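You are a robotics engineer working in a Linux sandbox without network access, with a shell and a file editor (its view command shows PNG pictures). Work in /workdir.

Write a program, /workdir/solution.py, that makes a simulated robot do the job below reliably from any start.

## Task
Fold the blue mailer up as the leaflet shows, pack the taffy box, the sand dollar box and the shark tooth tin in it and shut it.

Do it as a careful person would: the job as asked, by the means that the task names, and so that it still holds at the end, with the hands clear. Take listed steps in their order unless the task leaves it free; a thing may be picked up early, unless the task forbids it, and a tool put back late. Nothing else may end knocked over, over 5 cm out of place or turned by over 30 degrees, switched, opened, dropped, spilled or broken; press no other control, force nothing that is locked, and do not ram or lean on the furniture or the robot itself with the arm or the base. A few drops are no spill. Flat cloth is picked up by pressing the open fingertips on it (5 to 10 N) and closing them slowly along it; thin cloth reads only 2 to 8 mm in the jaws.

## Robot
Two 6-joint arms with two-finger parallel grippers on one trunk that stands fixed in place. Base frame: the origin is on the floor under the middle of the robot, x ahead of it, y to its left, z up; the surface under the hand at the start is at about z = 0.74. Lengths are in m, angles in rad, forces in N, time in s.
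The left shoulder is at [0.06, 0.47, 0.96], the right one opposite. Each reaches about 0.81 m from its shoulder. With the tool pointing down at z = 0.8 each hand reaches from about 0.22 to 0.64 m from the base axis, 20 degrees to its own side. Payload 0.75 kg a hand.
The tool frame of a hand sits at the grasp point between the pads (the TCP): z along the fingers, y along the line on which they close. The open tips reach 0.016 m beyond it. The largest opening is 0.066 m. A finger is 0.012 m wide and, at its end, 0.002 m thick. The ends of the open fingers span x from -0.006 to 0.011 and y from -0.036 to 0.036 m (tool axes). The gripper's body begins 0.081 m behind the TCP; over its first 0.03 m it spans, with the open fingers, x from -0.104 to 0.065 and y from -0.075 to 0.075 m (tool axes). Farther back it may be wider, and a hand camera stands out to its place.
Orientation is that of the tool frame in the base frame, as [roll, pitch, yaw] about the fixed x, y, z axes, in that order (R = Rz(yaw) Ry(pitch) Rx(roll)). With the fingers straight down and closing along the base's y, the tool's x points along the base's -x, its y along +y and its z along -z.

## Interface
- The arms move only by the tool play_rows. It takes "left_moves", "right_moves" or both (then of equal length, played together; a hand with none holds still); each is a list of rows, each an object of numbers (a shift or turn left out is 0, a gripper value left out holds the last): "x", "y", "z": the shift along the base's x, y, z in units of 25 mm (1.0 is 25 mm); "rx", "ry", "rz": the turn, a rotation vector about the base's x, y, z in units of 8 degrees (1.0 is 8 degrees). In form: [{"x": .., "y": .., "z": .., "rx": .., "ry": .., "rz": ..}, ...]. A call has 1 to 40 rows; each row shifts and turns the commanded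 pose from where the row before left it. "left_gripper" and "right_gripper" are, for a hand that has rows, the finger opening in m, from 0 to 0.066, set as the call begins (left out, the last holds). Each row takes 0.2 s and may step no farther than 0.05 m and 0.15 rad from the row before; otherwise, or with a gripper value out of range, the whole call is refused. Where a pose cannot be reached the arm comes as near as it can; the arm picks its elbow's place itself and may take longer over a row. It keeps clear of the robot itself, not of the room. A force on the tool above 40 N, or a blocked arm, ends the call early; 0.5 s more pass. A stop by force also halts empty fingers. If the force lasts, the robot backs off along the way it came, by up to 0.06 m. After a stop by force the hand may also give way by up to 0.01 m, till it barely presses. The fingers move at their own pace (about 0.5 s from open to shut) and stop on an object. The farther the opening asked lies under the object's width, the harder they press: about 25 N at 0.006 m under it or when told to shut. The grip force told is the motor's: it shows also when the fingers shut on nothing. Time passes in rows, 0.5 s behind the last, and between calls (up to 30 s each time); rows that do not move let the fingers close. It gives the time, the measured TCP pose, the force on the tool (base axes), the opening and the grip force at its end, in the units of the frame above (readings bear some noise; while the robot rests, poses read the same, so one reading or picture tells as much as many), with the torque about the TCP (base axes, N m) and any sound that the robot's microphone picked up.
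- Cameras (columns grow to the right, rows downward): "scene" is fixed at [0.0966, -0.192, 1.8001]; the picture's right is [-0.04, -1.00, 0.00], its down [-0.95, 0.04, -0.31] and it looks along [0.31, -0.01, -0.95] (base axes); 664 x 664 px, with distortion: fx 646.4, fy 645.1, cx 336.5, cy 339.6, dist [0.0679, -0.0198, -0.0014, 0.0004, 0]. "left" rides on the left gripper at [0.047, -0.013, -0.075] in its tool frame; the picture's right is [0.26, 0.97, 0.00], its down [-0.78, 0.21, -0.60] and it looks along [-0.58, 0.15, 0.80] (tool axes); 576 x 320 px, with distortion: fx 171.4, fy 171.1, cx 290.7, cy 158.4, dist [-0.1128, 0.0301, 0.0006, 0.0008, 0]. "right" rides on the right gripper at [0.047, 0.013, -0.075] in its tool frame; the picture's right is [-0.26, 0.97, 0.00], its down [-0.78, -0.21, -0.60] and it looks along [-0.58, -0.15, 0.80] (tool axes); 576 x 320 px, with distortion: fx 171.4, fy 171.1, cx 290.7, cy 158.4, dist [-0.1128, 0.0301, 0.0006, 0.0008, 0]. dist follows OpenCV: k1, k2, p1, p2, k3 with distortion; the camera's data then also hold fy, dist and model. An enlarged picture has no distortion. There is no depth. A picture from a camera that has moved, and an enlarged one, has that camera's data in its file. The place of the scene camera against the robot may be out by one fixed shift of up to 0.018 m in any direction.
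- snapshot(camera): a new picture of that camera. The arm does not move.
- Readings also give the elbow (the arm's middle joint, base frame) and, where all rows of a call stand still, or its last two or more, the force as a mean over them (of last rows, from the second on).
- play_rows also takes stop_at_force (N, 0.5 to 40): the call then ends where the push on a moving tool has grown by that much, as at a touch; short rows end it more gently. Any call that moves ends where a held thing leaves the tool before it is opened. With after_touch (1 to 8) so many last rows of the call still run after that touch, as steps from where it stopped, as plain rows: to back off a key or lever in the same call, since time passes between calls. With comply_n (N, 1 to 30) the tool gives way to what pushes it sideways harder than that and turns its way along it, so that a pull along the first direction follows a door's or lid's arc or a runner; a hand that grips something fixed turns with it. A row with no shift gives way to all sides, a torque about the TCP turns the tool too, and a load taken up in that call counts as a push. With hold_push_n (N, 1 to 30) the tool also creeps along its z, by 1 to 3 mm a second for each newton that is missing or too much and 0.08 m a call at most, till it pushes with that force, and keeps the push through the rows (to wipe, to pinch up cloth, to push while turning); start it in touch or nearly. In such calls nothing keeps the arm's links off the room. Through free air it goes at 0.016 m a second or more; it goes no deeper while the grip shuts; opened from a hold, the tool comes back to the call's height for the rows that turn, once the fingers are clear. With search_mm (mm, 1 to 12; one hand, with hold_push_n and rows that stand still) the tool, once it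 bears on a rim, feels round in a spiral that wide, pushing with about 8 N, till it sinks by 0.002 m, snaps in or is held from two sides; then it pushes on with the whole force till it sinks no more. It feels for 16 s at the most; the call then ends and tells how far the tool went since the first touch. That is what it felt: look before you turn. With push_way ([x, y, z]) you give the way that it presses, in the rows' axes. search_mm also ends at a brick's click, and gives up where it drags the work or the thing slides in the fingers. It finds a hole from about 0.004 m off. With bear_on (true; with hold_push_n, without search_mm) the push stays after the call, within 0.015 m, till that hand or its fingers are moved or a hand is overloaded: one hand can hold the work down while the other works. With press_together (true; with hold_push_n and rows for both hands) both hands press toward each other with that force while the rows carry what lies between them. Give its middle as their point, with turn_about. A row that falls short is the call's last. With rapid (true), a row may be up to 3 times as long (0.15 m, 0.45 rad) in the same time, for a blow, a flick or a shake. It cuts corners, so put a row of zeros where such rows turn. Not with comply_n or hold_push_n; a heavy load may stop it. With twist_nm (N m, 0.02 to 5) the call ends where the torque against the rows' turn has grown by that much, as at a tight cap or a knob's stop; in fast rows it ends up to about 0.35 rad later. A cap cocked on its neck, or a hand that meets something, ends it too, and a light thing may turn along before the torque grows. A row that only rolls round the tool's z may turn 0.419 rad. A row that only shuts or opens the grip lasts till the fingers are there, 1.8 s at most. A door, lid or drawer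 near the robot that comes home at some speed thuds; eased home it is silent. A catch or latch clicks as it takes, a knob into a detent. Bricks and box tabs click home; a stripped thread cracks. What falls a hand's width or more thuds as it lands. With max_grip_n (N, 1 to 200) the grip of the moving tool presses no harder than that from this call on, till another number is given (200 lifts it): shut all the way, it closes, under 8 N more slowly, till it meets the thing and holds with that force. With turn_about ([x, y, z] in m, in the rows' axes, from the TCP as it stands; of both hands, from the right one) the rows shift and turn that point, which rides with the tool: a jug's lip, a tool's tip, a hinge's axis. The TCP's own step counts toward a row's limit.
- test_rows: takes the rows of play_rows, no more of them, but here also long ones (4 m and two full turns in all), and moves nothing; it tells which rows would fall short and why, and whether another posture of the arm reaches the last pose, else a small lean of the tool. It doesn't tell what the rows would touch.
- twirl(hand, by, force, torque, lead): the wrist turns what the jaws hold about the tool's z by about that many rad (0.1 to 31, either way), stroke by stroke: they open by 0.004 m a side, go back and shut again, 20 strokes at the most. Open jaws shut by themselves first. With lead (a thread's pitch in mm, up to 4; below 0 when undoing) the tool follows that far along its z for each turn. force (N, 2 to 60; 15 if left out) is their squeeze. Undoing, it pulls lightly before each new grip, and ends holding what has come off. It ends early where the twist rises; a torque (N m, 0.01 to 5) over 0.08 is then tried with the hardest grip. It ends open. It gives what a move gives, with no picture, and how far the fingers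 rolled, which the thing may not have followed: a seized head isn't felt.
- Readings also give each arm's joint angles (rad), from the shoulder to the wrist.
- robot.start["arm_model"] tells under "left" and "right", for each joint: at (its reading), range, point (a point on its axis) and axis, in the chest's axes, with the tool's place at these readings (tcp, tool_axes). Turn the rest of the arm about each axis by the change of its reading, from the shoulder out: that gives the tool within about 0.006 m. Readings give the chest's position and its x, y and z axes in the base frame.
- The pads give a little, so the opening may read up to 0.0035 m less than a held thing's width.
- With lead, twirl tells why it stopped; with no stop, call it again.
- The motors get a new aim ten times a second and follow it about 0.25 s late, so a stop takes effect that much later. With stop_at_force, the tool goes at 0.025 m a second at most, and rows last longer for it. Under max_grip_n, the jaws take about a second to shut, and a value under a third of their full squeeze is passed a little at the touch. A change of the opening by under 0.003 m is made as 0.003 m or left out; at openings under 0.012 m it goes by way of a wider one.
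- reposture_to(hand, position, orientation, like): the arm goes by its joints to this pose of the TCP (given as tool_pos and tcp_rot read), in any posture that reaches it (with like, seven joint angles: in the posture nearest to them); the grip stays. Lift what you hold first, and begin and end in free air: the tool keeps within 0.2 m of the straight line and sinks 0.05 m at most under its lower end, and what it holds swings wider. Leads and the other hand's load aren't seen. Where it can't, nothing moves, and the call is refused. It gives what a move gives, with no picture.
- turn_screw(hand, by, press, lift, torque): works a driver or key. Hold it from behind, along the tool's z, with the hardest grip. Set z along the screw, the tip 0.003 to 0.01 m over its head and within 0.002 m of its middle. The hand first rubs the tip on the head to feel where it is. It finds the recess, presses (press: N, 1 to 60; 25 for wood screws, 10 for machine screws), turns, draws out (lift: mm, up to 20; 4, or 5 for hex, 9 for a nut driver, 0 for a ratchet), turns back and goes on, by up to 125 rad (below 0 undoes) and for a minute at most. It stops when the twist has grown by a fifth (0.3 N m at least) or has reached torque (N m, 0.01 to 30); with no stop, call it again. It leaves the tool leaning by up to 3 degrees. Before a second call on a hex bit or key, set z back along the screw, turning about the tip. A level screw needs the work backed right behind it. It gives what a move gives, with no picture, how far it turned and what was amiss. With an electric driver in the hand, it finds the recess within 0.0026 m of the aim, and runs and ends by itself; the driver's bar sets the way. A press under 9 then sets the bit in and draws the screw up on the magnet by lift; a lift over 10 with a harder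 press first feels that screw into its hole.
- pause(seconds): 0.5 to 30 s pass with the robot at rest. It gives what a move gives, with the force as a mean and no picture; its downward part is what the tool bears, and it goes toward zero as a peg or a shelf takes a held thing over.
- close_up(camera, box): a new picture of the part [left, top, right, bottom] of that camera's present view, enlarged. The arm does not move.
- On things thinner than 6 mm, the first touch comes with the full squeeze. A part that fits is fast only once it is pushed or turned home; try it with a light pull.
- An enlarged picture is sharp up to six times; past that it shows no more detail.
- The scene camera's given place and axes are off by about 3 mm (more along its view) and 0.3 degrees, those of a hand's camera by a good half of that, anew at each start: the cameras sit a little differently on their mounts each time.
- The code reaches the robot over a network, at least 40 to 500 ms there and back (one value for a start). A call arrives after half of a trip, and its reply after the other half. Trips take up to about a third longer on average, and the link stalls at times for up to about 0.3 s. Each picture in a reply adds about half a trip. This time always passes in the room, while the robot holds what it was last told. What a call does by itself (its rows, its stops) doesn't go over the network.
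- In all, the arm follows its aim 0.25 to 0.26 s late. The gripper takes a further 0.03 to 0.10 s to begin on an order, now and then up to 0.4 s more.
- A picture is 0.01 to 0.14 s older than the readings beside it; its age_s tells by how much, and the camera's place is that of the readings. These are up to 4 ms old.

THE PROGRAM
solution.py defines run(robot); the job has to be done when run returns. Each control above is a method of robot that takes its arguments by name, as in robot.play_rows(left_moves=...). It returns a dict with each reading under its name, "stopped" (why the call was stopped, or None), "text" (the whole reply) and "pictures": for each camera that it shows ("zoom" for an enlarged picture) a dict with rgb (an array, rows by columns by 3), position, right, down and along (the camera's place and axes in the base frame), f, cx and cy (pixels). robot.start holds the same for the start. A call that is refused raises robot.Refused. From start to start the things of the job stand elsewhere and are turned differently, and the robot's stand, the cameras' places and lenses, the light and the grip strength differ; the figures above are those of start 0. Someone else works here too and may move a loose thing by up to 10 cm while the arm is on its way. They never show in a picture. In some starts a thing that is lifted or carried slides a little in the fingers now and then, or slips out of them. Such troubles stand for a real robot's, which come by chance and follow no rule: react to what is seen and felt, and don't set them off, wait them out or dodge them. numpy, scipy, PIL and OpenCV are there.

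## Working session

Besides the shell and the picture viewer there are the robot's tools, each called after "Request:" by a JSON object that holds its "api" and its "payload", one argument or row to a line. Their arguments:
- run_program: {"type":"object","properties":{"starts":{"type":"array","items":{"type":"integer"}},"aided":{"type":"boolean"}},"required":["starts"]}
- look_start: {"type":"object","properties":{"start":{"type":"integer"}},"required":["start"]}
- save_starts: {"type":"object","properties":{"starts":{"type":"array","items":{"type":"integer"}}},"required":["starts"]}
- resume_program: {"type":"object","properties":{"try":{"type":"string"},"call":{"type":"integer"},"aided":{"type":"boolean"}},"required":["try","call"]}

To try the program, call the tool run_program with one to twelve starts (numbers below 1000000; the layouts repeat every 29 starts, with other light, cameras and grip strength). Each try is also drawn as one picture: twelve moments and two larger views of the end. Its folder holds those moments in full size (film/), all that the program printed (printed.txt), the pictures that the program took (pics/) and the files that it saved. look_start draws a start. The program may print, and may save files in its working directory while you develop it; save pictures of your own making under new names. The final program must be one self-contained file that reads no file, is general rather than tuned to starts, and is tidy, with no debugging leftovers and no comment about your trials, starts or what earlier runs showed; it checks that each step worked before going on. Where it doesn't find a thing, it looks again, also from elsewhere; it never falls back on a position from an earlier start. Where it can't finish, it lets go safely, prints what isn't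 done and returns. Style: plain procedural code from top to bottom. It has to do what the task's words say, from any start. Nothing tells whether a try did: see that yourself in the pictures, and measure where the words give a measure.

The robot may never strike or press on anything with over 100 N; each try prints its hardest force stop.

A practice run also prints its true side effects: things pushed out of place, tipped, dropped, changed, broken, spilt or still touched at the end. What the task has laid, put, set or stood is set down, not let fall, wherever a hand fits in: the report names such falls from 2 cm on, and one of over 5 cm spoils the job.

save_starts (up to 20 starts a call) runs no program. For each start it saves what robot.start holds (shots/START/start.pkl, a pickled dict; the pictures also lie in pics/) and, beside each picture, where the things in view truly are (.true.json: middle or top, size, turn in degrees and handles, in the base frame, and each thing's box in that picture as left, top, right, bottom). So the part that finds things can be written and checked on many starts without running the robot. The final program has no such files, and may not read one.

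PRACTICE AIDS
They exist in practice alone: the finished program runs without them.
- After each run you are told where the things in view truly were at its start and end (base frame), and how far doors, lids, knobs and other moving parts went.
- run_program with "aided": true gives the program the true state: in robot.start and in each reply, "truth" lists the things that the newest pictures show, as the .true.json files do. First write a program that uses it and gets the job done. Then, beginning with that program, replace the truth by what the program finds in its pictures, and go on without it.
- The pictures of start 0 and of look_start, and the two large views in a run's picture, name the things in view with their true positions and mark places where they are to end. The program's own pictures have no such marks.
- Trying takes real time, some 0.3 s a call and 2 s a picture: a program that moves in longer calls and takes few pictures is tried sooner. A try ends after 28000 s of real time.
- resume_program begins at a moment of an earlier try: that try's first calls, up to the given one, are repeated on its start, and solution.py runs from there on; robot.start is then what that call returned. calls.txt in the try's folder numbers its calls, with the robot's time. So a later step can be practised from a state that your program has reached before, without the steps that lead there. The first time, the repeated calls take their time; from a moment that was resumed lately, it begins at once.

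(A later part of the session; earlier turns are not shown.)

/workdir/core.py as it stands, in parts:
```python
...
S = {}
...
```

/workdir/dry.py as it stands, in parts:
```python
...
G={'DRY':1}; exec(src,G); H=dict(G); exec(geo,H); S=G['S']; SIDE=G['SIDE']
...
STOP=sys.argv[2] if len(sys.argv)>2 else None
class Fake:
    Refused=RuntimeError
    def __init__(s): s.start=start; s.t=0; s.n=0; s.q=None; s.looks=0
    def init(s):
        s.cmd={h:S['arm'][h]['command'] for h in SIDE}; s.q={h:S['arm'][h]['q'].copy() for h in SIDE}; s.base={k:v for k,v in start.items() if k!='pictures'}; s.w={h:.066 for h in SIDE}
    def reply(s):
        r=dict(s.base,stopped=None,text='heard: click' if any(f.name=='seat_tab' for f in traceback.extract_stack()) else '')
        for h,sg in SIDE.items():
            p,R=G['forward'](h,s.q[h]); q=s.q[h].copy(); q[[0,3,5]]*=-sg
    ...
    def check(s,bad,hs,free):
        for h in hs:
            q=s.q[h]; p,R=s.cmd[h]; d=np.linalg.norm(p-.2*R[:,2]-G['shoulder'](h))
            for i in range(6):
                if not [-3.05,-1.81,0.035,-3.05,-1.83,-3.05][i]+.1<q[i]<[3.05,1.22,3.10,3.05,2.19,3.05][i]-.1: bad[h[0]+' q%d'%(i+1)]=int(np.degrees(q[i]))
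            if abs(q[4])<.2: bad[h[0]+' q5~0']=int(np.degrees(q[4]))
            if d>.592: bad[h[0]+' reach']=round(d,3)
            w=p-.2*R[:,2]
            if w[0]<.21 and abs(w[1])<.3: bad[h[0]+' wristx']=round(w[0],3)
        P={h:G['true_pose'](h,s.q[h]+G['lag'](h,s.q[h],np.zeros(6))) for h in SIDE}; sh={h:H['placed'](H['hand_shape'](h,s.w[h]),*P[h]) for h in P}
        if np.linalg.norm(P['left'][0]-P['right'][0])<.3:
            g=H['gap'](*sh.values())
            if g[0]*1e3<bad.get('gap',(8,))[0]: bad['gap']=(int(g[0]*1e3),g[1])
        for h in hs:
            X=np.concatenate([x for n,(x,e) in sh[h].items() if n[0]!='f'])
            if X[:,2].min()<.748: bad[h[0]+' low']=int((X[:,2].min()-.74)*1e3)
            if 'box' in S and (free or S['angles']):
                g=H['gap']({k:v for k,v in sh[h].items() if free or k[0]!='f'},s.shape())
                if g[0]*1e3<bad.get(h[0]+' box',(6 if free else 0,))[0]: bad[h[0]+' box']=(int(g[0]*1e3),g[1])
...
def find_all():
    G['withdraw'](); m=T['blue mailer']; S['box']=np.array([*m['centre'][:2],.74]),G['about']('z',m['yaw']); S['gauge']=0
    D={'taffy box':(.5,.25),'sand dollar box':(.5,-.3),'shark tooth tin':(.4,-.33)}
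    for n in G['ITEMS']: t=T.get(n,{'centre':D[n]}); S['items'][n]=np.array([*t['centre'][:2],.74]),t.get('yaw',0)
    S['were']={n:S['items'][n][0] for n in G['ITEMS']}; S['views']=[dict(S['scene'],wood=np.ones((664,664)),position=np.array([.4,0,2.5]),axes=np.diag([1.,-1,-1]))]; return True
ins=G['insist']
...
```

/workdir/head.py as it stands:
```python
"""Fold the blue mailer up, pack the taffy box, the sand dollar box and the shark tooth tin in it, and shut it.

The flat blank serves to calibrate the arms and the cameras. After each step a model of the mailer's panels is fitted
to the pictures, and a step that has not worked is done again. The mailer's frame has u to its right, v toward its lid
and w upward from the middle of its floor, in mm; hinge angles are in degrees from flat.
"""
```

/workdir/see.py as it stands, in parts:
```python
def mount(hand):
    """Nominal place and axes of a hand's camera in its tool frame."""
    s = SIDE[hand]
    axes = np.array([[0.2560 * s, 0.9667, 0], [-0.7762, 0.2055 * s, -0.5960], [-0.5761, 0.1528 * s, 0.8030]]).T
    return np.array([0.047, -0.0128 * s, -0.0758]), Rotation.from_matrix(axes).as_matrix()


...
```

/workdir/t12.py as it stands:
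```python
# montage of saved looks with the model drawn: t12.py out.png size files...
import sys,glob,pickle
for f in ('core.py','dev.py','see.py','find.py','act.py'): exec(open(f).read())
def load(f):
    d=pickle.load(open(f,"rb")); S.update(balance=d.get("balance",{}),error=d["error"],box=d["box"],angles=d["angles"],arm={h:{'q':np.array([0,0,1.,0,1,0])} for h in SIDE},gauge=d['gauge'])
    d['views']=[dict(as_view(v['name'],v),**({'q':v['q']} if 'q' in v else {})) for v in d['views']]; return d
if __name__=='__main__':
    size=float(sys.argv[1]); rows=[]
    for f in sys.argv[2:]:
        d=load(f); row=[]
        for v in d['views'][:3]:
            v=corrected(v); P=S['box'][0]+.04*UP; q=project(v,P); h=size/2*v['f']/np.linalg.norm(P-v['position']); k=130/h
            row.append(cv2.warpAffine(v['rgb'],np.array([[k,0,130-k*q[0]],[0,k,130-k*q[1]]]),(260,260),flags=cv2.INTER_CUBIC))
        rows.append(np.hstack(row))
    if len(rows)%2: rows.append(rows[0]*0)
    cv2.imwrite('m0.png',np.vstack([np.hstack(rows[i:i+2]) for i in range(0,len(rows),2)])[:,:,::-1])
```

```bash
cd /workdir; cat geo.py; ls shots/0 shots/0/pics; python3 - <<'E'
import json,glob
for f in glob.glob('/workdir/shots/21/pics/*.true.json'):
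    d=json.load(open(f)); print(f,type(d), [ (x['name'],x['centre']) for x in (d if isinstance(d,list) else d['things']) if 'blue' not in x['name']])
E
```

```text
# offline geometry: hand hulls, clearance
from scipy.spatial import ConvexHull
def _box(x,y,z): return np.array([[a,b,c] for a in x for b in y for c in z],float)
def hand_parts(hand,w):
    o=w*500; P={}
    for s,n in ((1,'f+'),(-1,'f-')):
        P[n]=np.r_[_box((-2,9),(s*o,s*(o+1.5)),(16,)),_box((-18,24),(s*(o+3),s*(o+23)),(-33,)),_box((-28,30),(s*(o+6),s*(o+31)),(-62,-78))]
    P['rail']=_box((-30,30),(-75,75),(-81,-111))
    y=-13*SIDE[hand]; P['cam']=_box((30,65),(y-12,y+12),(-72,-105))
    P['dummy']=np.r_[_box((-104,-60),(-22,22),(-88,-125)),_box((-30,),(-22,22),(-110,-150))]
    P['wrist']=_box((-30,30),(-35,35),(-111,-235))
    return {k:v/1000 for k,v in P.items()}
def _dense(V):
    H=ConvexHull(V); E={tuple(sorted((s[i],s[(i+1)%3]))) for s in H.simplices for i in range(3)}
    return np.concatenate([V[a]+np.linspace(0,1,max(2,int(np.linalg.norm(V[a]-V[b])/.006)))[:,None]*(V[b]-V[a]) for a,b in E]),H.equations
_C={}
def hand_shape(hand,w):
    k=(hand,round(w,3))
    if k not in _C: _C[k]={n:_dense(V) for n,V in hand_parts(hand,w).items()}
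    return _C[k]
def placed(shape,p,R):
    return {n:(X@R.T+p,np.c_[E[:,:3]@R.T,E[:,3]-E[:,:3]@R.T@p]) for n,(X,E) in shape.items()}
def gap(A,B):
    best=(9,'')
    for a,(X,E) in A.items():
        for b,(Y,F) in B.items():
            if np.linalg.norm(X.mean(0)-Y.mean(0))>.3: continue
            d=min((X@F[:,:3].T+F[:,3]).max(1).min(),(Y@E[:,:3].T+E[:,3]).max(1).min())
            if d<best[0]: best=(d,a+'/'+b)
    return best
def panels(A):
    """convex panels (mailer frame, m) for hinge angles A (dev short names)"""
    out={}
    def add(n,T,poly): out[n]=np.array([T[0]@np.array([u,v,w])+T[1] for u,v in poly for w in (0,3)])/1000
    def turn(T,axis,pivot,deg):
        R=about(axis,deg); c=np.array(pivot,float); return T[0]@R,T[0]@(c-R@c)+T[1]
    I=(np.eye(3),np.zeros(3)); g=lambda k:A.get(k,0); rect=lambda a,b,c,d:[(a,c),(b,c),(b,d),(a,d)]
    add('base',I,rect(-88,88,-51.5,51.5))
    F=turn(I,'x',(0,-51.5,1.5),-g('F')); add('F',F,rect(-85,85,-109.5,-51.5))
    B=turn(I,'x',(0,51.5,1.5),g('B')); add('B',B,rect(-85,85,51.5,109.5))
    L=turn(B,'x',(0,109.5,1.5),g('Lid')); add('Lid',L,rect(-77,77,109.5,209.1))
    K=turn(L,'x',(0,209.1,1.5),g('Tuck')); add('Tuck',K,[(-72,209),(72,209),(72,242),(55,260),(-55,260),(-72,242)])
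    for s,n in ((1,'r'),(-1,'l')):
        m=lambda poly:[(s*u,v) for u,v in poly]
        ear=[(84.8,54.7),(128,54.7),(131.8,58.8),(131.8,91.2),(107,105.8),(84.8,107.3)]
        add(n+'BE',turn(B,'y',(s*84.8,0,1.5),-s*g(n+'BE')),m(ear)); add(n+'FE',turn(F,'y',(s*84.8,0,1.5),-s*g(n+'FE')),m([(u,-v) for u,v in ear]))
        add(n+'W',turn(L,'y',(s*77,0,1.5),-s*g(n+'W')),m([(77,112),(92.5,116.5),(109,131),(125.6,154.5),(125.6,185),(77,202.5)]))
        O=turn(I,'y',(s*88.3,0,1.5),-s*g(n+'O')); add(n+'O',O,m(rect(88.3,146.3,-53,53)))
        T=turn(O,'y',(s*146.3,0,1.5),-s*g(n+'T')); add(n+'T',T,m(rect(146.3,153.1,-49,49)))
        N=turn(T,'y',(s*153.1,0,1.5),-s*g(n+'I')); add(n+'I',N,m([(153.1,-49),(208.8,-45.5),(208.8,45.5),(153.1,49)]))
    return out
def box_shape(A,box): return placed({n:_dense(V) for n,V in panels(A).items()},*box)
def draw(shapes,centre,views=((0,0),(90,0),(0,90)),size=420,span=.6):
    ims=[]
    for az,el in views:
        C=about('x',90-el).T@about('z',az).T@centre[1].T; im=np.full((size,size,3),255,np.uint8); Fs=[]
        for sh,col in shapes:
            for n,(X,E) in sh.items():
                Y=(X-centre[0])@C.T; Fs.append((Y[:,2].mean(),cv2.convexHull(np.int32(np.c_[Y[:,0],-Y[:,1]]*size/span+[size/2,size*(.5 if el>60 else .75)])),col))
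        for _,H,col in sorted(Fs,key=lambda f:f[0]):
            o=im.copy(); cv2.fillPoly(o,[H],col); im=cv2.addWeighted(o,.5,im,.5,0); cv2.polylines(im,[H],True,(0,0,0),1)
        ims.append(im)
    return np.hstack(ims)
def judge(poses,A=None,skip=()):
    """poses {hand:(p,R,width)} -> text with joints and clearances (mm)"""
    sh={h:placed(hand_shape(h,v[2]),v[0],v[1]) for h,v in poses.items()}; t=[]
    for h,v in poses.items():
        q=inverse(h,v[0],v[1]); d=np.linalg.norm(v[0]-.2*v[1][:,2]-shoulder(h))
        X=np.concatenate([x for n,(x,e) in sh[h].items() if n[0]!='f'])
        s='%s q=%s reach %.3f low %.0f xmin %.0f'%(h[0],np.degrees(q).round().astype(int),d,(X[:,2].min()-.74)*1e3,X[:,0].min()*1e3)
        if A is not None:
            g=gap(sh[h],{k:x for k,x in box_shape(A,S['box']).items() if k not in skip and k!='base'}); s+=' box %.0f %s'%(g[0]*1e3,g[1])
        t.append(s)
    if len(sh)==2: g=gap(*sh.values()); t.append('hands %.0f %s'%(g[0]*1e3,g[1]))
    return ' | '.join(t)
def picture(poses,A,**k):
    return draw([(placed(hand_shape(h,v[2]),v[0],v[1]),(80,80,255) if h=='left' else (80,200,80)) for h,v in poses.items()]+[(box_shape(A,S['box']),(220,150,60))],S['box'],**k)
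shots/0:
pics
start.pkl

shots/0/pics:
000_left.json
000_left.png
000_left.true.json
000_right.json
000_right.png
000_right.true.json
000_scene.json
000_scene.png
000_scene.true.json
/workdir/shots/21/pics/000_scene.true.json <class 'dict'> [('taffy box', [0.466, 0.211, 0.748]), ('sand dollar box', [0.434, -0.297, 0.748]), ('shark tooth tin', [0.342, -0.385, 0.748])]
/workdir/shots/21/pics/000_right.true.json <class 'dict'> [('taffy box', [0.466, 0.211, 0.748]), ('sand dollar box', [0.434, -0.297, 0.748]), ('shark tooth tin', [0.342, -0.385, 0.748])]
/workdir/shots/21/pics/000_left.true.json <class 'dict'> [('taffy box', [0.466, 0.211, 0.748]), ('sand dollar box', [0.434, -0.297, 0.748]), ('shark tooth tin', [0.342, -0.385, 0.748])]
```

```bash
cd /workdir; cat > t33.py <<'E'
import json,glob,numpy as np,pickle
L={}
for f in glob.glob('shots/*/pics/*.true.json'):
    for t in json.load(open(f))['things']:
        if t['name'].startswith('leaf'): L[int(f.split('/')[1])%29]=t
for d in glob.glob('runs/*'):
    try: s=int(d.split('start')[1].split('_')[0])%29
    except: continue
    if s in L: continue
    for f in sorted(glob.glob(d+'/ck_*.pkl'))[:3]:
        for k,t in pickle.load(open(f,'rb')).get('T',{}).items():
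            if k.startswith('leaf'): L[s]=t
for s,t in sorted(L.items()):
    c=np.array(t['centre']); a=np.radians(t['yaw']); e=np.array([np.cos(a),np.sin(a)]); n=np.array([-e[1],e[0]])
    cs=[c[:2]+i*e*.21+j*n*.0965 for i in(-1,1) for j in(-1,1)]
    cs=sorted(cs,key=lambda p:np.linalg.norm(p-(0.3,0)))[:2]
    print(s,c[:2],t['yaw'],[p.round(3).tolist() for p in cs])
pickle.dump(L,open('leaf.pkl','wb'))
E
python3 t33.py
```

```text
0 [ 0.737 -0.461] -91.0 [[0.644, -0.249], [0.837, -0.253]]
1 [ 0.749 -0.389] -88.0 [[0.645, -0.182], [0.838, -0.176]]
2 [ 0.669 -0.461] -93.0 [[0.584, -0.246], [0.776, -0.256]]
3 [ 0.796 -0.319] -93.0 [[0.711, -0.104], [0.903, -0.114]]
4 [ 0.78  -0.241] -98.0 [[0.714, -0.02], [0.655, -0.436]]
5 [ 0.803 -0.267] -91.0 [[0.71, -0.055], [0.903, -0.059]]
6 [ 0.716 -0.323] -90.0 [[0.619, -0.113], [0.812, -0.113]]
7 [ 0.721 -0.336] -89.0 [[0.621, -0.128], [0.814, -0.124]]
8 [ 0.748 -0.229] -86.0 [[0.637, -0.026], [0.83, -0.013]]
9 [ 0.722 -0.297] -101.0 [[0.667, -0.072], [0.587, -0.485]]
10 [ 0.679 -0.426] -90.0 [[0.582, -0.216], [0.776, -0.216]]
11 [ 0.715 -0.2  ] -102.0 [[0.664, 0.025], [0.577, -0.385]]
12 [ 0.664 -0.409] -86.0 [[0.553, -0.206], [0.746, -0.193]]
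13 [ 0.71  -0.281] -96.0 [[0.636, -0.062], [0.828, -0.082]]
14 [ 0.705 -0.304] -89.0 [[0.605, -0.096], [0.798, -0.092]]
16 [ 0.708 -0.421] -89.0 [[0.608, -0.213], [0.801, -0.209]]
17 [ 0.71  -0.281] -100.0 [[0.651, -0.057], [0.578, -0.471]]
18 [ 0.736 -0.474] -95.0 [[0.658, -0.256], [0.85, -0.273]]
19 [ 0.746 -0.251] -93.0 [[0.661, -0.036], [0.853, -0.046]]
21 [ 0.639 -0.382] -75.0 [[0.491, -0.204], [0.678, -0.154]]
24 [ 0.837 -0.257] -90.0 [[0.74, -0.047], [0.934, -0.047]]
25 [ 0.686 -0.294] -97.0 [[0.616, -0.074], [0.807, -0.097]]
27 [ 0.694 -0.238] -99.0 [[0.632, -0.015], [0.566, -0.43]]
28 [ 0.709 -0.43 ] -90.0 [[0.612, -0.22], [0.806, -0.22]]
```

```bash
cd /workdir; python3 - <<'E'
s=open('dry.py').read()
s=s.replace("S['were']={n:S['items'][n][0] for n in G['ITEMS']}; S['views']=[dict(S['scene'],wood=np.ones((664,664)),position=np.array([.4,0,2.5]),axes=np.diag([1.,-1,-1]))]; return True","S['table']=np.ones((81,151)); return True")
s=s.replace("class Fake:","""LF=pickle.load(open('/workdir/leaf.pkl','rb'))[int(os.environ.get('LEAF',21))]
LEAF=H['placed']({'leaf':H['_dense'](np.array([(u,v,w) for u in(-.21,.21) for v,w in((-.0965,0),(.04,.265),(.0965,0))]))},np.array([*LF['centre'][:2],.74]),G['about']('z',LF['yaw']))
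class Fake:""")
s=s.replace("""            if 'box' in S and""","""            X=np.concatenate([x for n,(x,e) in sh[h].items()]); E=LEAF['leaf'][1]; g=(X@E[:,:3].T+E[:,3]).max(1).min()*1e3
            if g<bad.get(h[0]+' leaf',15): bad[h[0]+' leaf']=int(g)
            if 'box' in S and""")
open('dry.py','w').write(s)
E
./B; time python3 dry.py 21
```

```text
-- finding the things t=0
-- setting the shark tooth tin aside t=12
   park ('shark tooth tin', 'right', np.float64(0.0)) [ 0.374 -0.432  0.74 ]
-- setting the sand dollar box aside t=33
   park ('sand dollar box', 'right', np.float64(0.0)) [ 0.278 -0.456  0.74 ]
-- setting the taffy box aside t=56
   park ('taffy box', 'left', np.float64(0.0)) [0.366 0.456 0.74 ]
-- laying the blank out t=81
-- folding the front wall t=127
-- folding the back wall t=185
83 run:1641 run:1621 fold_back:1237 {'l box': (-23, 'wrist/Tuck')}
84 run:1641 run:1621 fold_back:1241 {'l box': (-28, 'wrist/Tuck')}
85 run:1621 fold_back:1247 press:755 {'l box': (-29, 'wrist/Tuck')}
86 run:1641 run:1621 fold_back:1251 {'l box': (-15, 'wrist/Lid')}
-- folding the right ears t=269
96 run:1623 face_robot:1292 carry:1277 {'r q6': 169}
97 face_robot:1292 carry:1279 jaws:816 {'r q6': 169}
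108 run:1641 run:1623 fold_ears:1313 {'r leaf': -23, 'r box': (-1, 'rail/rW')}
109 run:1641 run:1623 fold_ears:1316 {'r leaf': -11}
114 run:1623 fold_ears:1324 right_walls:1339 {'r leaf': -33}
115 run:1623 fold_ears:1324 right_walls:1341 {'r leaf': -25}
116 run:1623 fold_ears:1324 right_walls:1343 {'r leaf': -17}
-- folding the left ears t=370
127 run:1641 run:1623 fold_ears:1313 {'l box': (-8, 'rail/lW')}
-- folding the left side t=438
-- folding the right side t=527
-- creasing the tuck flap t=616
213 crease_tuck:1446 hold_floor:1434 hold:795 {'r box': (-2, 'rail/rT')}
223 run:1626 crease_tuck:1462 rise:765 {'r box': (-3, 'rail/rI')}
-- folding the left wing t=672
228 fold_wing:1479 hold_floor:1434 hold:795 {'r box': (-2, 'rail/rT')}
233 run:1628 fold_wing:1489 rise:765 {'r box': (-3, 'rail/rI')}
-- folding the right wing t=710
236 hold_floor:1434 hold:791 glide:749 {'l box': (2, 'f-/lW')}
238 fold_wing:1479 hold_floor:1434 hold:795 {'l box': (-2, 'rail/lT')}
239 run:1628 fold_wing:1480 glide:749 {'r leaf': -46}
240 run:1641 run:1628 fold_wing:1481 {'r leaf': -37}
241 run:1641 run:1628 fold_wing:1483 {'r leaf': -18}
243 run:1628 fold_wing:1489 rise:765 {'l box': (-3, 'rail/lI')}
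-- packing the taffy box t=749
253 run:1641 run:1630 pack:1091 {'l box': (-1, 'rail/Lid')}
254 run:1641 run:1630 pack:1094 {'l box': (-1, 'rail/Lid')}
-- packing the sand dollar box t=791
-- packing the shark tooth tin t=833
-- shutting the lid t=875
284 run:1631 shut:1553 push_lid:1518 {'l box': (-3, 'dummy/Tuck')}
dry: calls 305 looks 44 time 971
real	0m8.771s
user	0m8.877s
sys	0m0.072s
```

```bash
cd /workdir; for d in runs/066_* runs/05[6-8]_*; do echo == $d; sed -n '/STEP shutting/,$p' $d/log.txt | grep -E 'holding|  lid|UPSET|NOT' | cut -c1-130; done | head -70; tail -n 40 runs/065_start3005/printed.txt; tail -n 120 runs/065_start3005/calls.txt | head -50
```

```text
== runs/066_start3002
   holding r tip [84  0 60] d [ 2  0 -1] F [-3  5 20] w11 box(1 1 y-0)  
   lid l tip [ -1 -32  69] d [-1  0 -1] F [2 1 8] w0 box(1 -0 y-0)  Lid=84 Tuck=57
   lid l tip [ -2 -35  58] d [-2 -3  1] F [-2 -1 20] w0 box(1 1 y1)  Lid=92 Tuck=88
== runs/066_start3005
   holding r tip [85 -1 59] d [ 3 -1 -2] F [-1  2 21] w12 box(-1 -1 y0)  
   lid l tip [ -3 -30  69] d [-3  2 -1] F [2 2 8] w0 box(-1 -1 y0)  Lid=84
   lid l tip [ -4 -31  58] d [-4  1  2] F [-2 -1 20] w0 box(-0 -0 y-0)  Lid=92 Tuck=88
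== runs/066_start3008
   holding r tip [84  1 60] d [ 2  1 -1] F [ 0  1 25] w11 box(-1 -0 y-0)  rI=85 rT=95
   lid l tip [ -2 -32  69] d [-2  0 -1] F [1 1 8] w0 box(-1 -0 y-0)  Lid=85 Tuck=56
   lid l tip [ -3 -36  58] d [-3 -3  2] F [-12  -8  22] w0 box(0 -1 y-0)  Lid=92 Tuck=88
== runs/056_start25
== runs/057_start24
== runs/058_start1016
   holding r tip [85  1 60] d [ 3  1 -1] F [-2  3 19] w12 box(0 0 y-0)  rI=84 rT=95
   lid l tip [ -3 -30  68] d [-3  2 -1] F [1 2 8] w0 box(0 -1 y-0)  Lid=84 Tuck=56
   lid l tip [ -4 -33  58] d [-4  0  1] F [-1 -2 20] w0 box(1 0 y-1)  Lid=92 Tuck=88
== runs/058_start1019
   holding r tip [83  1 60] d [ 1  1 -1] F [-2  6 21] w12 box(-1 -1 y-0)  
   lid l tip [ -2 -30  67] d [-2  2 -3] F [ 2  2 11] w0 box(0 -1 y-0)  F=90 Lid=85 Tuck=49
   lid l tip [ -3 -35  58] d [-3 -3  1] F [-6 -3 27] w0 box(1 -1 y-0)  Lid=92 Tuck=88
== runs/058_start1021
   holding r tip [85  1 60] d [ 3  1 -1] F [ 0  3 23] w11 box(-1 0 y-0)  rI=87 rT=92
   lid l tip [ -3 -30  69] d [-3  2 -1] F [2 1 8] w0 box(-1 0 y-0)  Lid=84
   lid l tip [ -3 -34  58] d [-3 -2  1] F [-5 -3 23] w0 box(-0 0 y-1)  Lid=92 Tuck=88
== runs/058_start1022
   holding r tip [84  2 60] d [ 2  2 -1] F [ 1  1 22] w11 box(-2 -1 y-1)  rI=85 rT=94
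   lid l tip [ -4 -32  69] d [-4 -1 -1] F [3 2 7] w0 box(-2 -1 y-1)  Lid=84
   lid l tip [ -5 -36  58] d [-5 -4  1] F [-3 -1 20] w0 box(1 0 y-1)  Lid=92 Tuck=88
== runs/058_start1023
   holding r tip [84  1 60] d [ 2  1 -1] F [ 0  1 22] w12 box(-0 0 y-1)  
   lid l tip [ -3 -31  69] d [-3  1 -1] F [1 2 7] w0 box(-0 0 y-1)  Lid=84 Tuck=57
   lid l tip [ -4 -35  58] d [-4 -2  1] F [-5 -4 20] w0 box(1 0 y-1)  Lid=92 Tuck=88
== runs/058_start1026
   holding r tip [84  1 61] d [2 1 0] F [-4  4 19] w11 box(-1 1 y0)  
   lid l tip [ -2 -31  69] d [-2  0 -1] F [1 2 8] w0 box(0 -0 y0)  Lid=85 Tuck=55
   lid l tip [ -2 -36  58] d [-2 -3  1] F [-4 -2 24] w0 box(0 1 y-1)  Lid=92 Tuck=88
== runs/058_start1028
== runs/058_start1029
   holding r tip [83  1 61] d [1 1 0] F [-2  5 22] w11 box(-0 -2 y-1)  rI=85 rT=94
   lid l tip [ -2 -30  67] d [-2  2 -3] F [1 2 9] w0 box(-0 -2 y-1)  F=90 Lid=85 Tuck=55
   lid l tip [ -3 -34  57] d [-3 -2  0] F [-9 -6 19] w0 box(1 -2 y-1)  Lid=92 Tuck=88
== runs/058_start1031
   holding r tip [86  2 59] d [ 4  2 -2] F [-2  3 18] w12 box(0 -0 y-0) t1 rI=84 rT=95
   lid l tip [ -5 -30  68] d [-5  2 -2] F [0 2 8] w0 box(1 -1 y-0)  Lid=84 Tuck=55
   lid l tip [ -4 -36  57] d [-4 -4  0] F [-5 -4 19] w0 box(0 0 y-0)  Lid=92 Tuck=88
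UPSET shutting the lid stopped in row 1 (right hand): the held thing left the tool; the commanded pose is now the measured one
   holding r tip [83  1 60] d [ 1  1 -1] F [-1  4 21] w11 box(-0 -1 y0)  
   lid l tip [ -4 -34  57] d [-4 -2  0] F [-5 -4 21] w0 box(-0 -1 y0)  
== runs/058_start1032
== runs/058_start1034
   holding r tip [85  2 60] d [ 3  2 -1] F [-1  7 25] w12 box(-3 1 y1)  
   lid l tip [ -3 -32  68] d [-3  0 -2] F [0 1 9] w0 box(-3 1 y1)  B=91 Lid=85 Tuck=56
   lid l tip [ -2 -37  57] d [-2 -4  1] F [-4 -3 22] w0 box(1 -0 y-1)  Lid=92 Tuck=88
== runs/058_start1040
   holding r tip [84  0 60] d [ 2  0 -1] F [-4  7 18] w11 box(1 0 y-0) t1 rI=84 rT=95
   lid l tip [ -4 -33  68] d [-4 -1 -2] F [-1  1 10] w0 box(1 -1 y-0)  Lid=85 Tuck=51
   lid l tip [ -3 -37  58] d [-3 -5  1] F [-5 -3 21] w0 box(1 0 y-1)  B=89 Lid=92 Tuck=88
setting the sand dollar box aside: sand dollar box is not in the fingers
shutting the lid: the mailer has moved
shutting the lid: the mailer has moved
shutting the lid: the mailer has moved
shutting the lid: the mailer has moved
shutting the lid: stopped in row 3 (right hand): the force on the tool passed its limit at 40 N (the readings are from after the stop); the commanded pose is now the measured one
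Not done: shutting the lid and the steps after it
558 829.0 s play_rows
559 833.1 s play_rows
560 840.8 s play_rows
561 841.8 s pause
562 841.9 s snapshot
563 842.0 s snapshot
564 842.1 s close_up
565 846.3 s play_rows
566 847.4 s pause
567 847.5 s snapshot
568 848.5 s play_rows
569 849.7 s play_rows
570 852.5 s play_rows
571 853.6 s play_rows
572 858.4 s play_rows
573 859.5 s pause
574 859.5 s snapshot
575 859.6 s snapshot
576 859.9 s close_up
577 864.0 s play_rows
578 865.6 s play_rows
579 866.8 s play_rows
580 870.4 s play_rows
581 878.4 s play_rows
582 879.4 s pause
583 879.5 s snapshot
584 879.6 s snapshot
585 879.7 s close_up
586 884.3 s play_rows
587 885.4 s pause
588 885.5 s snapshot
589 885.6 s snapshot
590 885.7 s close_up
591 887.0 s play_rows
592 889.6 s play_rows
593 893.8 s play_rows
594 895.1 s play_rows
595 900.5 s play_rows
596 906.1 s pause
597 908.8 s play_rows
598 910.3 s play_rows
599 911.4 s pause
600 911.5 s snapshot
601 911.6 s snapshot
602 911.7 s close_up
603 913.9 s play_rows
604 915.3 s play_rows
605 919.7 s play_rows
606 920.7 s pause
607 920.8 s snapshot
```

```bash
cd /workdir; sed -n 1518p solution.py; ls runs/065_start3005/pics | tail -n 75 | head -30; sed -n 600,625p runs/065_start3005/calls.txt; cat mont.py t15.py
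```

```text
    move({hand: [pose(b, np.interp(b, (175, 183), (3, 8))) for b in np.linspace(start, end, 12)]}, step=0.012)
637_right.png
638_zoom.json
638_zoom.png
641_left.json
641_left.png
642_right.json
642_right.png
643_zoom.json
643_zoom.png
653_left.json
653_left.png
654_right.json
654_right.png
655_zoom.json
655_zoom.png
661_left.json
661_left.png
662_right.json
662_right.png
663_zoom.json
663_zoom.png
667_left.json
667_left.png
668_right.json
668_right.png
669_zoom.json
669_zoom.png
674_left.json
674_left.png
675_right.json
600 911.5 s snapshot
601 911.6 s snapshot
602 911.7 s close_up
603 913.9 s play_rows
604 915.3 s play_rows
605 919.7 s play_rows
606 920.7 s pause
607 920.8 s snapshot
608 921.0 s snapshot
609 921.1 s close_up
610 922.9 s play_rows
611 931.5 s play_rows
612 932.6 s pause
613 932.6 s snapshot
614 932.8 s snapshot
615 932.9 s close_up
616 934.4 s play_rows
617 935.7 s play_rows
618 944.4 s play_rows
619 945.4 s pause
620 945.5 s snapshot
621 945.6 s snapshot
622 945.7 s close_up
623 947.1 s play_rows
624 955.5 s play_rows
625 956.6 s pause
import sys,cv2,numpy as np,glob
# mont.py cols size files...
c=int(sys.argv[1]); s=int(sys.argv[2]); ims=[]
for f in sys.argv[3:]:
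    i=cv2.imread(f); k=s/i.shape[1]; i=cv2.resize(i,(s,int(i.shape[0]*k)),interpolation=cv2.INTER_AREA if k<1 else cv2.INTER_CUBIC)
    cv2.putText(i,f.split('/')[-1][:-4],(4,16),0,.55,(0,0,0),3); cv2.putText(i,f.split('/')[-1][:-4],(4,16),0,.55,(255,255,255),1); ims.append(i)
rows=[]
for r in range(0,len(ims),c):
    g=ims[r:r+c]; h=max(i.shape[0] for i in g); R=np.zeros((h,s*c,3),np.uint8)
    for j,i in enumerate(g): R[:i.shape[0],j*s:j*s+s]=i
    rows.append(R)
cv2.imwrite('/workdir/m0.png',np.vstack(rows))
# re-run saved looks offline: t15.py [-d] files...   (-d draws the fit into m0.png)
from t12 import *
import types
files=[f for f in sys.argv[1:] if f!='-d']; DRAW='-d' in sys.argv; rows=[]
import t12
G=vars(t12)
for f in files:
    d=load(f); pics=d['views']; it=iter(pics); out=[]
    S['robot']=types.SimpleNamespace(T=d['truth'],n=d['n']); S['k']=int(f.split('/')[-1][1:].split('_')[0])
    G.update(wait=lambda s:0,hand_view=lambda h:next(it),scene_view=lambda *a:next(it),keep=lambda *a,**k:0,log=lambda *a:out.append(' '.join(map(str,a))))
    t=time.time(); look(d['expected'])
    if DRAW or 'FAIL' in out[0] or len(files)<12: print(f.split('/')[1],out[0],'%.1fs'%(time.time()-t))
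    if DRAW:
        row=[]; poses=panel_poses(S['box'],S['angles'])
        for v in pics[:3]:
            v=corrected(v); P=S['box'][0]+S['box'][1]@(0,.03,.03); q=project(v,P); h=.28*v['f']/np.linalg.norm(P-v['position']); k=200/h
            if v['name']!='scene': q=np.array([288,160]); k=400/576
            im=cv2.warpAffine(v['rgb'],np.array([[k,0,200-k*q[0]],[0,k,150-k*q[1]]]),(400,300),flags=cv2.INTER_CUBIC)
            for x in (project(v,placed(poses,EDGES[0],EDGES[1]))-q)*k+(200,150):
                if 0<=x[0]<400 and 0<=x[1]<300: im[int(x[1]),int(x[0])]=(255,0,0)
            row.append(im)
        rows.append(np.hstack(row))
if DRAW: cv2.imwrite('m0.png',np.vstack(rows)[:,:,::-1])
```

```bash
cd /workdir; P=runs/065_start3005/pics; python3 mont.py 3 480 $P/602_zoom.png $P/609_zoom.png $P/615_zoom.png $P/600_left.png $P/608_right.png $P/614_right.png $P/601_right.png $P/607_left.png $P/613_left.png
```

```text
[ WARN:0@0.009] global loadsave.cpp:275 findDecoder imread_('runs/065_start3005/pics/602_zoom.png'): can't open/read file: check file path/integrity
Traceback (most recent call last):
  File "/workdir/mont.py", line 5, in <module>
    i=cv2.imread(f); k=s/i.shape[1]; i=cv2.resize(i,(s,int(i.shape[0]*k)),interpolation=cv2.INTER_AREA if k<1 else cv2.INTER_CUBIC)
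                         ^^^^^^^
AttributeError: 'NoneType' object has no attribute 'shape'
```

View /workdir/m0.png

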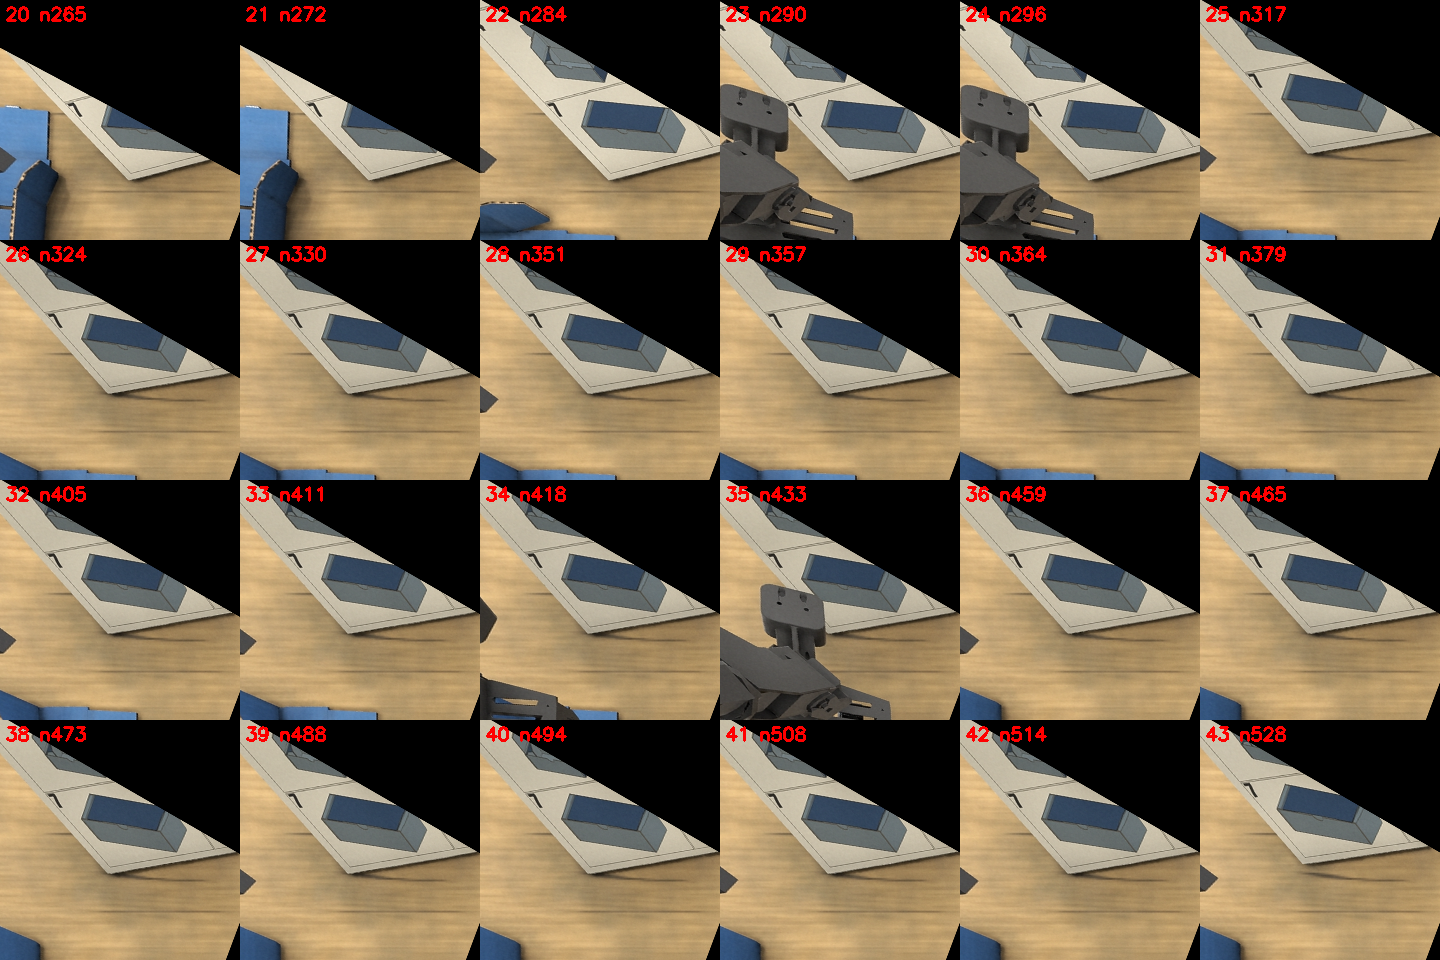

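```bash
cd /workdir; P=runs/065_start3005/pics; ls $P/*.png | tail -n 60 | xargs -n1 basename | tr '\n' ' '; sed -n 622,700p runs/065_start3005/calls.txt | tr '\n' ';'
```

```text
570_left.png 571_right.png 572_zoom.png 575_left.png 583_left.png 584_right.png 585_zoom.png 592_left.png 593_right.png 594_zoom.png 597_right.png 604_left.png 605_right.png 606_zoom.png 614_left.png 615_right.png 616_zoom.png 619_right.png 626_left.png 627_right.png 628_zoom.png 636_left.png 637_right.png 638_zoom.png 641_left.png 642_right.png 643_zoom.png 653_left.png 654_right.png 655_zoom.png 661_left.png 662_right.png 663_zoom.png 667_left.png 668_right.png 669_zoom.png 674_left.png 675_right.png 676_zoom.png 680_left.png 681_right.png 682_zoom.png 688_left.png 689_right.png 690_zoom.png 694_left.png 695_right.png 696_zoom.png 705_left.png 706_right.png 707_zoom.png 711_left.png 712_right.png 713_zoom.png 719_left.png 720_right.png 721_zoom.png 725_left.png 726_right.png 727_zoom.png 622 945.7 s close_up;623 947.1 s play_rows;624 955.5 s play_rows;625 956.6 s pause;626 956.6 s snapshot;627 956.7 s snapshot;628 956.9 s close_up;629 958.8 s play_rows;630 960.1 s play_rows;631 968.5 s play_rows;632 969.6 s pause;633 969.7 s snapshot;634 969.8 s snapshot;635 969.9 s close_up;636 972.8 s play_rows;637 978.4 s play_rows;638 979.5 s pause;639 979.6 s snapshot;640 979.7 s snapshot;641 979.8 s close_up;642 981.2 s play_rows;643 982.0 s play_rows;644 984.1 s play_rows;645 989.9 s play_rows;646 990.9 s play_rows;647 992.2 s play_rows;648 1000.6 s play_rows;649 1001.7 s pause;650 1001.8 s snapshot;651 1001.9 s snapshot;652 1002.0 s close_up;653 1003.8 s play_rows;654 1012.5 s play_rows;655 1013.6 s pause;656 1013.6 s snapshot;657 1013.7 s snapshot;658 1013.9 s close_up;659 1015.5 s play_rows;660 1016.9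 s play_rows;661 1025.5 s play_rows;662 1026.6 s pause;663 1026.7 s snapshot;664 1026.8 s snapshot;665 1026.9 s close_up;666 1028.3 s play_rows;667 1035.7 s play_rows;668 1036.7 s pause;669 1036.8 s snapshot;670 1036.9 s snapshot;671 1037.0 s close_up;672 1039.0 s play_rows;673 1040.0 s play_rows;674 1041.4 s play_rows;675 1049.2 s play_rows;676 1050.0 s reposture_to;677 1050.8 s reposture_to;
```

```bash
cd /workdir; P=runs/065_start3005/pics; python3 mont.py 3 440 $P/638_zoom.png $P/643_zoom.png $P/655_zoom.png $P/641_left.png $P/642_right.png $P/654_right.png; cp m0.png m1.png; ls runs/065_start3005/film
```

```text
00_0s.png
01_40s.png
02_74s.png
03_115s.png
04_176s.png
05_246s.png
06_342s.png
07_480s.png
08_667s.png
09_781s.png
10_920s.png
11_1051s.png
```

View /workdir/m1.png

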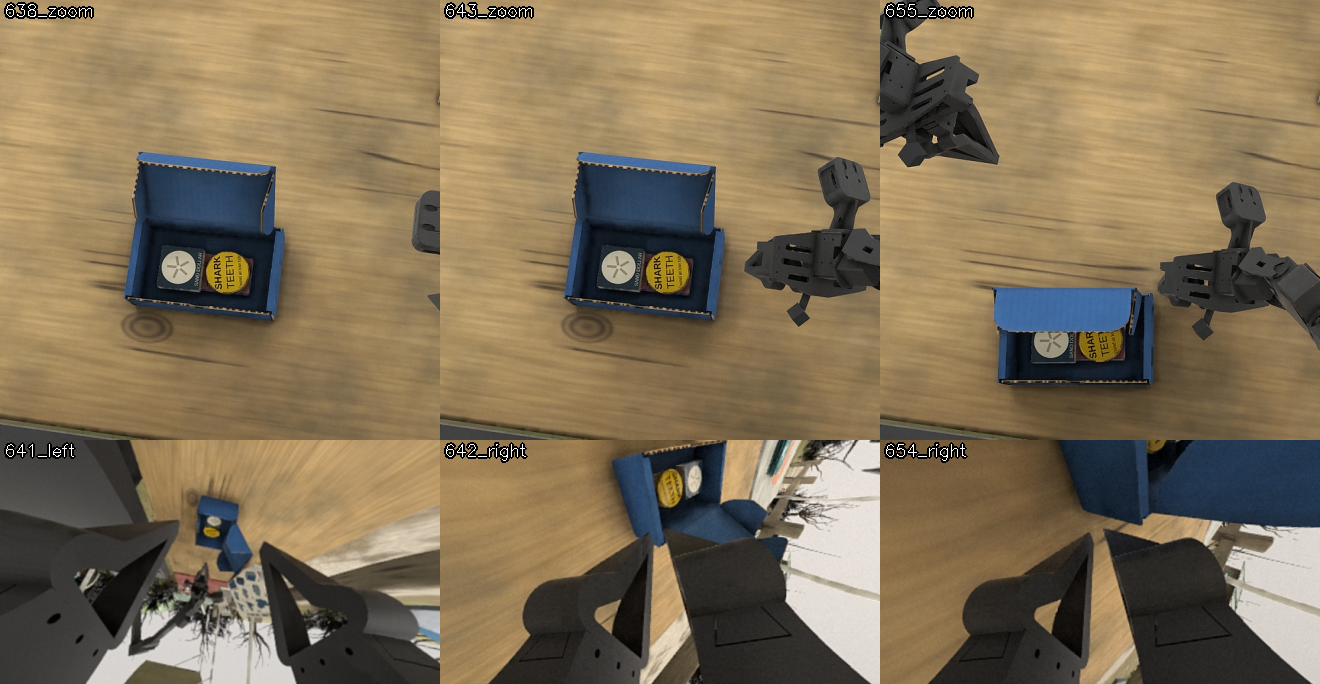

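```bash
cd /workdir; cat > t34.py <<'E'
import json,sys,glob,numpy as np
exec(open('head.py').read()+open('core.py').read()+open('see.py').read())
def tip(f):
    d=json.load(open(f)); A=np.array([d['right'],d['down'],d['along']]).T; pl,ax=mount('right'); R=A@ax.T
    return np.array(d['position'])-R@pl+R@[.003,.0045,.0155]
for d in sorted(glob.glob('runs/065_*')):
    fs=sorted(glob.glob(d+'/pics/*_right.json'),key=lambda f:int(f.split('/')[-1].split('_')[0])); T=[tip(f) for f in fs]
    for i in range(len(fs)-1):
        a,b=T[i],T[i+1]
        if abs(a[2]-.85)<.025 and abs(a[1]+.125)<.03 and b[2]<.82 and abs(b[1]+.08)<.035 and i>len(fs)*.7: print(fs[i+1][5:],((b-a)*1e3).round())
E
python3 t34.py
```

```text
065_start3000/pics/634_right.json [  2.  42. -50.]
065_start3001/pics/658_right.json [  3.  43. -45.]
065_start3003/pics/651_right.json [ -1.  42. -50.]
065_start3004/pics/647_right.json [  3.  42. -50.]
065_start3005/pics/654_right.json [-15.  32. -80.]
065_start3006/pics/663_right.json [  4.  42. -48.]
065_start3007/pics/607_right.json [  2.  41. -47.]
065_start3008/pics/678_right.json [  3.  40. -51.]
065_start3009/pics/621_right.json [  1.  41. -50.]
```

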